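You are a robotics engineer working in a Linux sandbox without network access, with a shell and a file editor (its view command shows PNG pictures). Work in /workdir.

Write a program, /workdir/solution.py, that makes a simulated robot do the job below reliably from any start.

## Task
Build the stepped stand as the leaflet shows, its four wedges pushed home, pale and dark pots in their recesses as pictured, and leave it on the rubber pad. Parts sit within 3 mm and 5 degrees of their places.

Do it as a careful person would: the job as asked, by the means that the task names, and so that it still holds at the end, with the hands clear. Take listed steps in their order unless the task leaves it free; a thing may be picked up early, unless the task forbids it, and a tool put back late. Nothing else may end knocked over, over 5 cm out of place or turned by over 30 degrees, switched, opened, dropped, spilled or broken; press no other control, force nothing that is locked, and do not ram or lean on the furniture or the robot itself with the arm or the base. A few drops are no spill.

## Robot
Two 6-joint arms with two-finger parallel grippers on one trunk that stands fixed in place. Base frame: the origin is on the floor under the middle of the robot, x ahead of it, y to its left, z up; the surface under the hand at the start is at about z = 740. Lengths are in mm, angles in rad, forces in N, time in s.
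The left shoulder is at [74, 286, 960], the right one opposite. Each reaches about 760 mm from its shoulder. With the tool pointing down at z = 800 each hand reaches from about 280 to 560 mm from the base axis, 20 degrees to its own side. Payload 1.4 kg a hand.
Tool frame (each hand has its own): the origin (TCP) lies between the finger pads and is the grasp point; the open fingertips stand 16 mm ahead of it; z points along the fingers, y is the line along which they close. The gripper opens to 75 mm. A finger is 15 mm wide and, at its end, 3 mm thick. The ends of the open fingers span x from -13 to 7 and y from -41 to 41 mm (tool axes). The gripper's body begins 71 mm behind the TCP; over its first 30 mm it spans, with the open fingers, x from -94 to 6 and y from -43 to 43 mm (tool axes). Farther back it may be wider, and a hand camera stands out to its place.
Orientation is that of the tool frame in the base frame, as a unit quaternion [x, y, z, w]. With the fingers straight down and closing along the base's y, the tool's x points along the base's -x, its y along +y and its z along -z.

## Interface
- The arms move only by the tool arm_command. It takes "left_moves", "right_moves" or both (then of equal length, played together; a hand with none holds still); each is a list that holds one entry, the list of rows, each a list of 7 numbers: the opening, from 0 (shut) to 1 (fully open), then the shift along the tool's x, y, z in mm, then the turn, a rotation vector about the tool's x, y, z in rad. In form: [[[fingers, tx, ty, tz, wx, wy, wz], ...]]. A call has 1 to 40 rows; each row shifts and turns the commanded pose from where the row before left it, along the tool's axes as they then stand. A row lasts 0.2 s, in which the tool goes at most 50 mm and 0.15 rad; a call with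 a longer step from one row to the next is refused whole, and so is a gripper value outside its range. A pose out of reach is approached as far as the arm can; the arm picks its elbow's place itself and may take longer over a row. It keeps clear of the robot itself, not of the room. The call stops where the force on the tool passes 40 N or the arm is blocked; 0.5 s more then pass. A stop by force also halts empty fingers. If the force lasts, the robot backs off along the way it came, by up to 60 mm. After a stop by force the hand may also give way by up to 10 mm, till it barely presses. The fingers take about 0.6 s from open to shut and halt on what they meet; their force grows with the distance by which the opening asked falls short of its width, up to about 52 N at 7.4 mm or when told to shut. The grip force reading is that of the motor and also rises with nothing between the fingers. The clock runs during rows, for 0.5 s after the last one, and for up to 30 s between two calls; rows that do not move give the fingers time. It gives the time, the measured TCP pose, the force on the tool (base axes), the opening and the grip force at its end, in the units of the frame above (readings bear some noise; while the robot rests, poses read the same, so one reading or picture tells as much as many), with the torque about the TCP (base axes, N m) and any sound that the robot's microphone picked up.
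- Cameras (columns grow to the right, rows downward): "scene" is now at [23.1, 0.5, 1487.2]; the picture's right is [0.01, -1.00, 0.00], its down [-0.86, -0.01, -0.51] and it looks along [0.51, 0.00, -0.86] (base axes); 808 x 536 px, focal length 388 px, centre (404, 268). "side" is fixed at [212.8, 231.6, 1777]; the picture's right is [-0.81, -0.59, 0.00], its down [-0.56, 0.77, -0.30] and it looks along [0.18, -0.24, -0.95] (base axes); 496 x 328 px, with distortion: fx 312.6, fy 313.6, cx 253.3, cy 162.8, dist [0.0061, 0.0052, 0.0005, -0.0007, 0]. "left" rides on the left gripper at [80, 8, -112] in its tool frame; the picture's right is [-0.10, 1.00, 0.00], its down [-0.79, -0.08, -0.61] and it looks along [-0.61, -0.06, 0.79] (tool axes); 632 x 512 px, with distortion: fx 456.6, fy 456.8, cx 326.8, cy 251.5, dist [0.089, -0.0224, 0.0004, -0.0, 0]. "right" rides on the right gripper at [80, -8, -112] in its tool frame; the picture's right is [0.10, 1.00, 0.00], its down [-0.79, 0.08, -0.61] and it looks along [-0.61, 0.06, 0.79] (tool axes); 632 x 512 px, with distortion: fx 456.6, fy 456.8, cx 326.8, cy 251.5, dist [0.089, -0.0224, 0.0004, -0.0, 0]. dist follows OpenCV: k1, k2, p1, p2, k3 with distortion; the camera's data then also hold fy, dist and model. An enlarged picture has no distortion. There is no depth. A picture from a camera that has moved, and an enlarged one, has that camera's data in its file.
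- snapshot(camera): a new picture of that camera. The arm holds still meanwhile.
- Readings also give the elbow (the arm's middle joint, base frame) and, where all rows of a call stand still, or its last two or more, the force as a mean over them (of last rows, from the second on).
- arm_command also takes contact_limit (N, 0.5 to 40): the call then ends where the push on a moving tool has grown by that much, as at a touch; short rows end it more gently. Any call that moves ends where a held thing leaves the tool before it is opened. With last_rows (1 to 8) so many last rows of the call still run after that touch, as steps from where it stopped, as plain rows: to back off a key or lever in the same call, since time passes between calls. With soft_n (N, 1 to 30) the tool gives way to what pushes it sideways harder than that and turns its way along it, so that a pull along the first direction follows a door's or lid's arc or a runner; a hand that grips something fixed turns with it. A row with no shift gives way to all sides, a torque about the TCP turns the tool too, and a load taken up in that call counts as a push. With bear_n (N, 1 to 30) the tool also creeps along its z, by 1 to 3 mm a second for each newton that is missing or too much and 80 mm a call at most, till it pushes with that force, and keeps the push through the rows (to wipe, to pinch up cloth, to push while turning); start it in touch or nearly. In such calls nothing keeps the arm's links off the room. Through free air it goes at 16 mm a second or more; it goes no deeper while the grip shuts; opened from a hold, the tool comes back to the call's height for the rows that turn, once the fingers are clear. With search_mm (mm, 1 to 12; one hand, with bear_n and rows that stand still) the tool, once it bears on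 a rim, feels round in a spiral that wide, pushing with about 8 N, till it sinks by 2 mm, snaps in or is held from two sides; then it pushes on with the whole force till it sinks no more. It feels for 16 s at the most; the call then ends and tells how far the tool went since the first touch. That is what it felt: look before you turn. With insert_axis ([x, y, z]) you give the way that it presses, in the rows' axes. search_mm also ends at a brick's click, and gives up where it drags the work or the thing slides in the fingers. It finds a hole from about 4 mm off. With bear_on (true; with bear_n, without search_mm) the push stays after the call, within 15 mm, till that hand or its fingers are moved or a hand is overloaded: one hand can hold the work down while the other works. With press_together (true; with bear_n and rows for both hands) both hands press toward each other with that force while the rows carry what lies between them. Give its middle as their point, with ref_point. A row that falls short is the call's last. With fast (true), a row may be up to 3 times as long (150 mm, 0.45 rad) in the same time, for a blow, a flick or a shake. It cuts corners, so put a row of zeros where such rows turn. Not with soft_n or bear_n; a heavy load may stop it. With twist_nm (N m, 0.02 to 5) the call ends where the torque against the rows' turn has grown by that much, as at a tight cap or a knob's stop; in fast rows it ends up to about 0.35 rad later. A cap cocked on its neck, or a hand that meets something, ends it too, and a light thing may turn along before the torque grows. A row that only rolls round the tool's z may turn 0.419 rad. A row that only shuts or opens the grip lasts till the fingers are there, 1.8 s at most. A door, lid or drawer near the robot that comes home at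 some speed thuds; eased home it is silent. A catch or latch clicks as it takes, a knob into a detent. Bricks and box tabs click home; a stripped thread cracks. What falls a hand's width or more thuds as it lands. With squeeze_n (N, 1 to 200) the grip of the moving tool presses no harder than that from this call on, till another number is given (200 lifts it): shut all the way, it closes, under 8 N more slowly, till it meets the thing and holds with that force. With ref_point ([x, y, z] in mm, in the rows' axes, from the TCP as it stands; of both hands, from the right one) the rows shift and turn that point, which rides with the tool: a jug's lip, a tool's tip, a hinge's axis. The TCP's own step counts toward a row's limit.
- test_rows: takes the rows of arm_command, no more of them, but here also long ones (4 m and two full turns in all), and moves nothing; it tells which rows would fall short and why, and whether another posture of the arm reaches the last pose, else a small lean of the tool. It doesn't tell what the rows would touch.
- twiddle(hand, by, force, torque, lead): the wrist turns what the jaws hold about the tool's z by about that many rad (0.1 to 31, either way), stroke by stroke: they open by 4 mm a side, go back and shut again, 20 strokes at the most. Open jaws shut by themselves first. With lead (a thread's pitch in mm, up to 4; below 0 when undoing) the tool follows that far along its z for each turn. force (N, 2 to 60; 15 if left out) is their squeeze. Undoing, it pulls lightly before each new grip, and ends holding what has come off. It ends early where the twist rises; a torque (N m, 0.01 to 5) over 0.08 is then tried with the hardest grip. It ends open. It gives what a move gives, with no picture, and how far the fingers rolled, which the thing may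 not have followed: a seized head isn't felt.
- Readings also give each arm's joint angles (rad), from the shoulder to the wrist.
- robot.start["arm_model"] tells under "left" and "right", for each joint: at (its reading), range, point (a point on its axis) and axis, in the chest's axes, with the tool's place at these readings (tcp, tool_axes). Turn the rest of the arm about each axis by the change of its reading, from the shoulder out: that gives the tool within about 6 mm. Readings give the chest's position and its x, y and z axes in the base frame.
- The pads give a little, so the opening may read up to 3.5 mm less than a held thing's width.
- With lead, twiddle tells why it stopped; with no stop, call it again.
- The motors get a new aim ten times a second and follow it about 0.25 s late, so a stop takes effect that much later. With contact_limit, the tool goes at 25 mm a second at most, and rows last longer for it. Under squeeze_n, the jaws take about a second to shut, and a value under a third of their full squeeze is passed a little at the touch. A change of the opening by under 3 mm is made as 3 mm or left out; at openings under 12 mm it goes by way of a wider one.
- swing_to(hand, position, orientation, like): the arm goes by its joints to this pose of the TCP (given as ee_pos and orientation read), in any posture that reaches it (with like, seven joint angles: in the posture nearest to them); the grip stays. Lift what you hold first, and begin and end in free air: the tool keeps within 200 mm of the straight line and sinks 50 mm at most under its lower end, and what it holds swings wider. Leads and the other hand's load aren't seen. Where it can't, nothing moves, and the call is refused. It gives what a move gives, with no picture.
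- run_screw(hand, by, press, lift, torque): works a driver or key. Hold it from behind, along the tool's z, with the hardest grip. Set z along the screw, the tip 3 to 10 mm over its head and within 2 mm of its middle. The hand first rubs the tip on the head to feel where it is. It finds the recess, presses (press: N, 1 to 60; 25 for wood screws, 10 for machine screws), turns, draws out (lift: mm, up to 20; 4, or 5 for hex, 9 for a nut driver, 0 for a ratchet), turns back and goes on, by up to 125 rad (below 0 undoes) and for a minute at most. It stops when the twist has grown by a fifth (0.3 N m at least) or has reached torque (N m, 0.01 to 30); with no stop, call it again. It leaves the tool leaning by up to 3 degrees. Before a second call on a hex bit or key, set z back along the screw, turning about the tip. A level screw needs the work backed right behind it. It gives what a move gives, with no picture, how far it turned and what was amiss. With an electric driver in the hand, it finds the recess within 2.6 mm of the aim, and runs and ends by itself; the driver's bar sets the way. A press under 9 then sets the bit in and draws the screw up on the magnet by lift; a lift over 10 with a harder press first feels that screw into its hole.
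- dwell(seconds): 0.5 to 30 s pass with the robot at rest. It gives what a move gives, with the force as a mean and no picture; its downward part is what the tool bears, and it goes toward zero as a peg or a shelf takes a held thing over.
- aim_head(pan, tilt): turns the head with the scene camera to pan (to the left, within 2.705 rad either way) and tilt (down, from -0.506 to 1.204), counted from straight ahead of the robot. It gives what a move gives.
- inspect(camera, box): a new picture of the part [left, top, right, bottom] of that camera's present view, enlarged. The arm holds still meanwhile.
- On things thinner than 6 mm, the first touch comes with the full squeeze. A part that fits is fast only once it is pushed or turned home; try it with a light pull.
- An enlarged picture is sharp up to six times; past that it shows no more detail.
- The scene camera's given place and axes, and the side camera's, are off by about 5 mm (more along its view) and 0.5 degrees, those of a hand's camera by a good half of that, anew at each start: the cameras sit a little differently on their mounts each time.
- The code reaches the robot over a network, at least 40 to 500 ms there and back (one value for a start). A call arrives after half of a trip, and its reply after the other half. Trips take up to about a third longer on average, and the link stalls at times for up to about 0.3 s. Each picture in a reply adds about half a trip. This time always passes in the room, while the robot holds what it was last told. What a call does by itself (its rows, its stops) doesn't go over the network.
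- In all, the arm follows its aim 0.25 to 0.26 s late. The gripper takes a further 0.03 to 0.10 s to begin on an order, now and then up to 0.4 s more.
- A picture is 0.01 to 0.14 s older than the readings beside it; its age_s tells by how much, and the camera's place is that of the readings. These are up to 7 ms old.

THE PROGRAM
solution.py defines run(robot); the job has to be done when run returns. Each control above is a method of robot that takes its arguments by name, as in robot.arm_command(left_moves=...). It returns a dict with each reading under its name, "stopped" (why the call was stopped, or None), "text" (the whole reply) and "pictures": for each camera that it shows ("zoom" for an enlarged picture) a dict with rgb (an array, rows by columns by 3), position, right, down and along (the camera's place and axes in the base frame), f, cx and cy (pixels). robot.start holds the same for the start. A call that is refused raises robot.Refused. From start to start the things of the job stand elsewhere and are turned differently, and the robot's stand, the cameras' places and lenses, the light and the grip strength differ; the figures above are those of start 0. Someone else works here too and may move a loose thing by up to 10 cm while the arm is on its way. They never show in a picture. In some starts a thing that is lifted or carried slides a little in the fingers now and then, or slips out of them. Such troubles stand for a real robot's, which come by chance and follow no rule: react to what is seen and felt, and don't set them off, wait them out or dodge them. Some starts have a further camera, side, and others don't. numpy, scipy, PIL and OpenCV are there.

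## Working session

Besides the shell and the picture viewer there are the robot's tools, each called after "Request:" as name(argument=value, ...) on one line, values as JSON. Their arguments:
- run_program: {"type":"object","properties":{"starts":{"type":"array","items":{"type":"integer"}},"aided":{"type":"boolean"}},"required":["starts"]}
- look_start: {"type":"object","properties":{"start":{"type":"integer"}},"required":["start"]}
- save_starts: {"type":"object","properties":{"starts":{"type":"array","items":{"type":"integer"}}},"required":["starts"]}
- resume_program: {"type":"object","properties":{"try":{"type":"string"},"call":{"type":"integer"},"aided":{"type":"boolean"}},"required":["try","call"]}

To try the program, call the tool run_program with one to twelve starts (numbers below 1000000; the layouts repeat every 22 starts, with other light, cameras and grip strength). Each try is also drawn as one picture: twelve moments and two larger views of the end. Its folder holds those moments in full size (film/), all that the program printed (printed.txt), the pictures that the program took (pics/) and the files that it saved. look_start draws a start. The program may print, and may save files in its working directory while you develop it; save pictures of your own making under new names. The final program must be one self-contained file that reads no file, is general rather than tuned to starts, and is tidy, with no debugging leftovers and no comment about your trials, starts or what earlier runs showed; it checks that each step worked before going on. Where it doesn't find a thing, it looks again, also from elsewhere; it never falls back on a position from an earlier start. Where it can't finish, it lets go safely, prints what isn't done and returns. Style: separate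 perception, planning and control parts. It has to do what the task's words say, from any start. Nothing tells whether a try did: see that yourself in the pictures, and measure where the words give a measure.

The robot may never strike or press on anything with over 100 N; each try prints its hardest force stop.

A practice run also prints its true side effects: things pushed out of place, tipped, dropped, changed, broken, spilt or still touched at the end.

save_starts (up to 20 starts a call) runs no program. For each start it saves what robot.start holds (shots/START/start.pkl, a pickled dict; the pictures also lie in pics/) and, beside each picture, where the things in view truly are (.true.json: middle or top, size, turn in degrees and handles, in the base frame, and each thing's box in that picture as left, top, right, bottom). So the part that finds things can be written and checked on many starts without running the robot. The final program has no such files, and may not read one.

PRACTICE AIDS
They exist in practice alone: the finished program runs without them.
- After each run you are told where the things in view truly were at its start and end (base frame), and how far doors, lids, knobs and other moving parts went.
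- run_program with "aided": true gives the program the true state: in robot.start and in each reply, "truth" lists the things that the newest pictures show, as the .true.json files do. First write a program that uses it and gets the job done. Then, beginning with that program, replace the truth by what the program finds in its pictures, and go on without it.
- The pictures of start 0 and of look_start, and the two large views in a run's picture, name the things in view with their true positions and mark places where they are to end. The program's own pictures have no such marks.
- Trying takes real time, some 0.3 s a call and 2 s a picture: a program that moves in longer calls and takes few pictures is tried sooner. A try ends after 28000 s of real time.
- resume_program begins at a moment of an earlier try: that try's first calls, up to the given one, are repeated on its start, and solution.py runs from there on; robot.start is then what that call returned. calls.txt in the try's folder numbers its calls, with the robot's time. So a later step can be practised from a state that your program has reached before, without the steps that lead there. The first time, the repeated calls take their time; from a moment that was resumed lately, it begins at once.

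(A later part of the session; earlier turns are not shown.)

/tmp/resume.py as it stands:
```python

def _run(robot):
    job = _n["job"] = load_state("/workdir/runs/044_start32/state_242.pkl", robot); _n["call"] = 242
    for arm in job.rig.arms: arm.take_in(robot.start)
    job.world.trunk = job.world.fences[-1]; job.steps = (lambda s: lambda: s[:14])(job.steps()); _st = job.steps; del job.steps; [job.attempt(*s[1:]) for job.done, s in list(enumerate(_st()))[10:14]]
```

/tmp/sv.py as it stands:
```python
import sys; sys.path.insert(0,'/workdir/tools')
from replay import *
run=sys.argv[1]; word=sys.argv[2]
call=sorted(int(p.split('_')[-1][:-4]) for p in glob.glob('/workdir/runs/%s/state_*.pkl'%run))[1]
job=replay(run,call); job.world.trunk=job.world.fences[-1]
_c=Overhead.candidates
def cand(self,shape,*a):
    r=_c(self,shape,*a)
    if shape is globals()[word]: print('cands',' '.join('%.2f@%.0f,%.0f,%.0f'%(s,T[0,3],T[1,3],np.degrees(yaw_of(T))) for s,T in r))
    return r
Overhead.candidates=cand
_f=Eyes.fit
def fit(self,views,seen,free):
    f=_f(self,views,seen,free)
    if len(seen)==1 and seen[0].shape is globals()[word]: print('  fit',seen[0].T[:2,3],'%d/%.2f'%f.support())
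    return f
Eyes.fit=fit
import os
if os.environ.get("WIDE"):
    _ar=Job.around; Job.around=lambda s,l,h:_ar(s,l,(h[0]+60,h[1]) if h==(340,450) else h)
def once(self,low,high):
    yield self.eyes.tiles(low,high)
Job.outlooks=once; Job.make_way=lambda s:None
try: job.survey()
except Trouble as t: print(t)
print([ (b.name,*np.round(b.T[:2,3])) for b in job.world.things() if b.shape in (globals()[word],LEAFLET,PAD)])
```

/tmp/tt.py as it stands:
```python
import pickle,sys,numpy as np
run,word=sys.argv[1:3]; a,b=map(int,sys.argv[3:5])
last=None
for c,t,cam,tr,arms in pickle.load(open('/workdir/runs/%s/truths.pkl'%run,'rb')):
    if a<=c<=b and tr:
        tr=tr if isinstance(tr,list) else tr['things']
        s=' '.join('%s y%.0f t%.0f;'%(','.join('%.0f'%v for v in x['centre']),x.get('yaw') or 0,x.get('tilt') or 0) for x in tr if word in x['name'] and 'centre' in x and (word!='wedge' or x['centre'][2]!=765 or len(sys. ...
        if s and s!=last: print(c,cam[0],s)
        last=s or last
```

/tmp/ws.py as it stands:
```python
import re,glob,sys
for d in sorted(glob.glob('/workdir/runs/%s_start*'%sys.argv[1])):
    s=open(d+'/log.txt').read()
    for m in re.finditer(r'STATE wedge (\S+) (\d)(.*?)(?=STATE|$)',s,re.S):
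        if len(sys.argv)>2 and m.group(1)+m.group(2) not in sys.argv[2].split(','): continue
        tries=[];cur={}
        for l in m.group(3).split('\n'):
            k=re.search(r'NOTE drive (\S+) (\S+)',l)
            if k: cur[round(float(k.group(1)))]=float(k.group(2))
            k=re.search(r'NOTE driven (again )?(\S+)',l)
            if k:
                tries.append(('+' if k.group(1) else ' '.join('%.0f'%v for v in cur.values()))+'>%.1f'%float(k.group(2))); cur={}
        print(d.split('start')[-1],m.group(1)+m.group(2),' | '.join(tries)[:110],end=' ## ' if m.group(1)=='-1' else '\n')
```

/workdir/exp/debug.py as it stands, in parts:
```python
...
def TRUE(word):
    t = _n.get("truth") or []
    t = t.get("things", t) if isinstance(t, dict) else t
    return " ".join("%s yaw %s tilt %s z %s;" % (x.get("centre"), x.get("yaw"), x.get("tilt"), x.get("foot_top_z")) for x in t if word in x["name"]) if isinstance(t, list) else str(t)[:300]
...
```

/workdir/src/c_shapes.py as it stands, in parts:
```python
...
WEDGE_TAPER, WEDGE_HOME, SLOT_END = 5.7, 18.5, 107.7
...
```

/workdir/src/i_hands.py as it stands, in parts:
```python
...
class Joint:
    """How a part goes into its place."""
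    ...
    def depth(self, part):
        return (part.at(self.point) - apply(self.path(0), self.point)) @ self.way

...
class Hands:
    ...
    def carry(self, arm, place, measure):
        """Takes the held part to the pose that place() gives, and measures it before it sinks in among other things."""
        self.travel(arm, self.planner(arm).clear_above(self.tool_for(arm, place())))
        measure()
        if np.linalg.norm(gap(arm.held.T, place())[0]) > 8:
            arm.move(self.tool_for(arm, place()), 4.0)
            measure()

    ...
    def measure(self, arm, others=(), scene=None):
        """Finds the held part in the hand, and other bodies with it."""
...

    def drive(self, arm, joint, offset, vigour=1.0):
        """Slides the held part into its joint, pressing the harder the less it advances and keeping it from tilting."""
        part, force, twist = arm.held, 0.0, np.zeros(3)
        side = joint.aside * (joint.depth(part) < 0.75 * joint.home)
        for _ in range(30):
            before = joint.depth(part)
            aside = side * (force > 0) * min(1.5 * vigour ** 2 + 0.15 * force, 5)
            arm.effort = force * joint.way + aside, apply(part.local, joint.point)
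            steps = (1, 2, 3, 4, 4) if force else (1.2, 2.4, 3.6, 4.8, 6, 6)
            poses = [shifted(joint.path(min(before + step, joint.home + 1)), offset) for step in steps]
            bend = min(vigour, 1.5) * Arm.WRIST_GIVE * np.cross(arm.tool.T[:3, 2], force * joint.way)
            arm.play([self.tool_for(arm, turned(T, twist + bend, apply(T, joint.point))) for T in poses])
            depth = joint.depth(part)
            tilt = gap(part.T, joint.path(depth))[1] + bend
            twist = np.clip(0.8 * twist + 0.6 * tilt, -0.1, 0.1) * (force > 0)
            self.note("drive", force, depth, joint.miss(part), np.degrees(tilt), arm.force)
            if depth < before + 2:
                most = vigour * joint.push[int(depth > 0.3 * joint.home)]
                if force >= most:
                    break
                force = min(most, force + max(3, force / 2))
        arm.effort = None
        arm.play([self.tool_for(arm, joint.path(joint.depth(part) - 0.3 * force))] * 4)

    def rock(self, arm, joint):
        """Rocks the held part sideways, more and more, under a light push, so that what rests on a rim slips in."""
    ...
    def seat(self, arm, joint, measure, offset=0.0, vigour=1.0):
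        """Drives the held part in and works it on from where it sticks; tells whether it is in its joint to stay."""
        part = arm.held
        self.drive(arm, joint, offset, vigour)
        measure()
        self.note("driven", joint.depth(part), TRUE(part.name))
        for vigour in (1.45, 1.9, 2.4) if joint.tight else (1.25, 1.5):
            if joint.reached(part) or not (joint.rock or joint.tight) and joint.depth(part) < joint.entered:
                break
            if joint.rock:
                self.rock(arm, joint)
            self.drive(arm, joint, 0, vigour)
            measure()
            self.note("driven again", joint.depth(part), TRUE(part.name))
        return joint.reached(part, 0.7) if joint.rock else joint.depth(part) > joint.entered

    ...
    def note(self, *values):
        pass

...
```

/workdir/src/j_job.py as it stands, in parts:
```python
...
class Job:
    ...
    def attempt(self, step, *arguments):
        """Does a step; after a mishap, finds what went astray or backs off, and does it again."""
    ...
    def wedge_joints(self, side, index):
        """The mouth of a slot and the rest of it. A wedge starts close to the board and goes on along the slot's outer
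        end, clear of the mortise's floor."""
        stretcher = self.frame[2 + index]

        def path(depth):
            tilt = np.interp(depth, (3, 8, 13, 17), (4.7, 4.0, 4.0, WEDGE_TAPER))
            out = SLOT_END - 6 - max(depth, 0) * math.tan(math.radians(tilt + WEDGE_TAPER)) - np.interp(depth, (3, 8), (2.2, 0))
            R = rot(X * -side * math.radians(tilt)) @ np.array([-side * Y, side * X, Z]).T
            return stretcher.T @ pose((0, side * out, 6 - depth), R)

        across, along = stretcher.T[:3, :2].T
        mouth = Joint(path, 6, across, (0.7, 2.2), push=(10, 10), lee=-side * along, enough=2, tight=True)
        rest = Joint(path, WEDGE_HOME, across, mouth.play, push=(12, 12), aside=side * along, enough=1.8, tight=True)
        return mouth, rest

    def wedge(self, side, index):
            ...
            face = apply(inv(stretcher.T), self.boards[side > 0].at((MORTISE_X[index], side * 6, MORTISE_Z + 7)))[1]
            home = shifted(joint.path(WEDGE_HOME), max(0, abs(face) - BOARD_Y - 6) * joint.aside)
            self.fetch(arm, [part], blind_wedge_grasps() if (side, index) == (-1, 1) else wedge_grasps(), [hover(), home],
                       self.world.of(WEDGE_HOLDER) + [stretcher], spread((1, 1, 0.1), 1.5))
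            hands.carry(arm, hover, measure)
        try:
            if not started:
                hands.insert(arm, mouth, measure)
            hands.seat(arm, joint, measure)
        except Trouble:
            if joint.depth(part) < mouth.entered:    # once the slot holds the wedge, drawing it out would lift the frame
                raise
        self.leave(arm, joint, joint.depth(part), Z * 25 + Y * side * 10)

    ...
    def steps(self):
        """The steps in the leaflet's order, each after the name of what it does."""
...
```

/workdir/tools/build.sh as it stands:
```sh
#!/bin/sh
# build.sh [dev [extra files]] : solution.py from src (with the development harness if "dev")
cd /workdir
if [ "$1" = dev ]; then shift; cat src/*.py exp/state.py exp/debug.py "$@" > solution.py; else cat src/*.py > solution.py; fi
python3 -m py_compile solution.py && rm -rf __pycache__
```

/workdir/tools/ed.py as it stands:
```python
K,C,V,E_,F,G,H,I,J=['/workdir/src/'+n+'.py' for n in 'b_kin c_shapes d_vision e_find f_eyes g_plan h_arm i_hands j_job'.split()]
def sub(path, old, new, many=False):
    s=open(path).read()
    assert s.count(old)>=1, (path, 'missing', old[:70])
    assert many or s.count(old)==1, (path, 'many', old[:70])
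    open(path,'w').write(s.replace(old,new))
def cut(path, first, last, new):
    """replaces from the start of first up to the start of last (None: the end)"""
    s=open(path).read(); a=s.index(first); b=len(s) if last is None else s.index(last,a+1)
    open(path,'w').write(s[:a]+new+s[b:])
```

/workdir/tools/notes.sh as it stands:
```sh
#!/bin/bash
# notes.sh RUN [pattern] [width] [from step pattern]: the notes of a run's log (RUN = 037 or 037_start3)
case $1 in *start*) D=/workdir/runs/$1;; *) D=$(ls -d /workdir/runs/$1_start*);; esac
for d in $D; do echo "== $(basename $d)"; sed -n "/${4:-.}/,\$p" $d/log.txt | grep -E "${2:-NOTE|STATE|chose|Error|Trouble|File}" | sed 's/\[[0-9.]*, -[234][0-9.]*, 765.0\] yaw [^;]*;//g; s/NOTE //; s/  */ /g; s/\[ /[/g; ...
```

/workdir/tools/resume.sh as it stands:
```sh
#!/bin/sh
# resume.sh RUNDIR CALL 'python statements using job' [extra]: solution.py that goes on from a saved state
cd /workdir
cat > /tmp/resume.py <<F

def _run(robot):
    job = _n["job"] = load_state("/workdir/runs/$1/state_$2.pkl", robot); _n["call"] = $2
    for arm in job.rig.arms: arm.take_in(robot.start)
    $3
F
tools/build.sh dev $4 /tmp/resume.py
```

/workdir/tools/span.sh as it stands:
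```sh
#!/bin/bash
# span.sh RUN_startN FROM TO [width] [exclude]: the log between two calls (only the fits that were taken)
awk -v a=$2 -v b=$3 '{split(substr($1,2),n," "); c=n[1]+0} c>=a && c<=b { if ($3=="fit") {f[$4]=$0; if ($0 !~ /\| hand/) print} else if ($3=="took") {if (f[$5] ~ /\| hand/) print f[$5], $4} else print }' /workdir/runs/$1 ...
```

```bash
cd /workdir && ls runs | tail -3 && N=60 tools/notes.sh 045_start32 "STATE|TROUBLE|driven|NOTE left|watch" 130; python3 /tmp/ws.py 045 2>&1 | tail -20
```

```text
044_start47
044_start58
045_start32
== 045_start32
[242 0s] STATE wedge -1 0 step 10
[243 0s] > watch
[244 0s] watch [418.1 -68. 744. ] [-0. -0. -0.4] [-0.1 -86.1 0. ] [-0. -0. -0.3] 0.84 [-0.3 86.6 0. ] [-0.1 -0. -0.3] 0.87
[279 414s] driven 1.43 [340, -169, 796] yaw 88.0 tilt 4 z [775, 816]; 
[289 428s] driven again 4.03 [340, -168, 794] yaw 88.0 tilt 3 z [773, 814]; 
[297 439s] driven 6.18 [340, -168, 791] yaw 88.0 tilt 2 z [771, 812]; 
[309 456s] driven again 14.55 [341, -166, 781] yaw 89.0 tilt 7 z [760, 802]; 
[320 472s] driven again 19.14 [340, -166, 777] yaw 87.0 tilt 9 z [756, 798]; 
[325 478s] left wedge True 19.48 [-0.6 0.4 -0.9] [0.5 0.2 -0.7] [340, -165, 778] yaw 87.0 tilt 6 z [757, 799]; 
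[325 478s] STATE wedge 1 0 step 11
[327 484s] > watch
[328 484s] watch [420.8 -64.6 744. ] [-0. -0. -2.] [-0.1 -86.5 0. ] [-0. -0. -0.3] 0.83 [-0.3 85.9 0. ] [-0.1 -0. -0.3] 0.88
[398 598s] driven 2.00 [346, 37, 795] yaw -92.0 tilt 6 z [774, 816]; 
[408 613s] driven again 7.52 [346, 39, 790] yaw -91.0 tilt 6 z [769, 811]; 
[418 627s] driven 14.74 [347, 39, 782] yaw -91.0 tilt 7 z [761, 803]; 
[429 643s] driven again 16.65 [347, 40, 780] yaw -92.0 tilt 7 z [759, 801]; 
[441 661s] driven again 18.16 [346, 44, 779] yaw -92.0 tilt 8 z [757, 800]; 
[446 666s] left wedge True 18.07 [-0.9 -0.6 0.5] [-0.6 0.6 0.8] [346, 43, 779] yaw -92.0 tilt 6 z [758, 800]; 
[446 666s] STATE wedge -1 1 step 12
[448 673s] > watch
[449 673s] watch [417.7 -59.5 744. ] [0. 0. -3.3] [-0. -85.9 0. ] [-0.4 -0. -0.6] 0.83 [-0.4 86.5 -0. ] [-0.1 -0. -0.1] 0.89
[520 780s] driven 0.78 [346, 43, 779] yaw -92.0 tilt 6 z [758, 800]; [458, -165, 799] yaw -94.0 tilt 6 z [778, 820]; 
[529 792s] driven again 1.03 [346, 43, 779] yaw -92.0 tilt 6 z [758, 800]; [458, -165, 799] yaw -94.0 tilt 6 z [778, 820]; 
[538 805s] driven again 1.49 [346, 43, 779] yaw -92.0 tilt 6 z [758, 800]; [457, -164, 799] yaw -94.0 tilt 6 z [778, 820]; 
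[549 821s] driven again 1.84 [347, 43, 779] yaw -92.0 tilt 6 z [758, 800]; [458, -165, 798] yaw -94.0 tilt 6 z [777, 819]; 
[569 846s] driven 1.73 [347, 43, 779] yaw -92.0 tilt 6 z [758, 800]; [456, -165, 798] yaw -95.0 tilt 7 z [777, 820]; 
[578 858s] driven again 0.39 [347, 43, 779] yaw -92.0 tilt 6 z [758, 800]; [457, -164, 800] yaw -95.0 tilt 6 z [779, 821]; 
[588 873s] driven again -0.09 [347, 43, 779] yaw -92.0 tilt 6 z [758, 800]; [457, -164, 800] yaw -94.0 tilt 7 z [779, 821]; 
[601 892s] driven again -3.56 [347, 43, 779] yaw -92.0 tilt 5 z [758, 800]; [459, -165, 804] yaw -95.0 tilt 6 z [783, 825]; 
[617 913s] driven 1.10 [347, 43, 779] yaw -92.0 tilt 5 z [758, 800]; [458, -164, 799] yaw -95.0 tilt 7 z [778, 820]; 
[626 925s] driven again -0.35 [347, 43, 779] yaw -92.0 tilt 5 z [758, 800]; [456, -164, 801] yaw -95.0 tilt 7 z [780, 822]; 
[637 941s] driven again -1.33 [347, 43, 779] yaw -92.0 tilt 5 z [758, 800]; [458, -164, 802] yaw -95.0 tilt 7 z [781, 823]; 
[649 959s] driven again -0.85 [347, 43, 779] yaw -92.0 tilt 5 z [758, 800]; [457, -164, 801] yaw -95.0 tilt 7 z [780, 822]; 
[669 984s] driven -0.29 [347, 43, 779] yaw -91.0 tilt 5 z [758, 800]; [457, -164, 801] yaw -95.0 tilt 7 z [780, 822]; 
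[679 998s] driven again 0.27 [347, 43, 779] yaw -91.0 tilt 5 z [758, 800]; [458, -163, 800] yaw -95.0 tilt 7 z [779, 822]; 
[690 1014s] driven again 0.65 [347, 43, 779] yaw -91.0 tilt 5 z [758, 800]; [459, -164, 800] yaw -95.0 tilt 7 z [779, 821]; 
[705 1037s] driven again 19.83 [347, 43, 779] yaw -92.0 tilt 5 z [758, 800]; [458, -165, 781] yaw -95.0 tilt 8 z [760, 802]; 
[713 1048s] driven 20.48 [347, 43, 779] yaw -92.0 tilt 5 z [758, 800]; [457, -165, 780] yaw -95.0 tilt 8 z [759, 802]; 
[718 1052s] left wedge True 18.35 [-1. -1.1 0.2] [0.5 -0.3 -0.2] [334, -157, 778] yaw 86.0 tilt 6 z [757, 799]; [347, 43, 779] yaw
[718 1052s] STATE wedge 1 1 step 13
[720 1059s] > watch
[721 1059s] watch [417.5 -59.3 744. ] [0. 0. -4.] [-0.2 -85.9 0. ] [0.1 -0. -0.2] 0.83 [-0.1 86.3 0. ] [-0. -0. 0.4] 0.89
[790 1172s] driven 7.06 [347, 43, 779] yaw -92.0 tilt 5 z [758, 800]; [458, -165, 780] yaw -94.0 tilt 7 z [759, 801]; [470, 37, 79
[802 1190s] driven 19.74 [347, 43, 779] yaw -92.0 tilt 5 z [758, 800]; [459, -164, 782] yaw -94.0 tilt 6 z [761, 803]; [470, 36, 7
[807 1195s] left wedge True 19.35 [0.3 -0.4 -0.9] [-0.2 -0.2 -0.7] [347, 43, 779] yaw -92.0 tilt 5 z [758, 800]; [458, -164, 780] 
32 -10 1 1 2 4 5>1.4 | +>4.0 | 5 6 8 9 11>6.2 | +>14.6 | +>19.1 ## 32 10 1 2 5 6 6>2.0 | +>7.5 | 9 10 11 18 20>14.7 | +>16.6 | +>18.2
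32 -11 2 3 5 5 5>0.8 | +>1.0 | +>1.5 | +>1.8 | 3 4 5 5 7>1.7 | +>0.4 | +>-0.1 | +>-3.6 | 3 4 5 6 7>1.1 | +>-0.3 | +>- ## 32 11 -0 1 5 10 11>7.1 | 8 10 14 23 25>19.7
```

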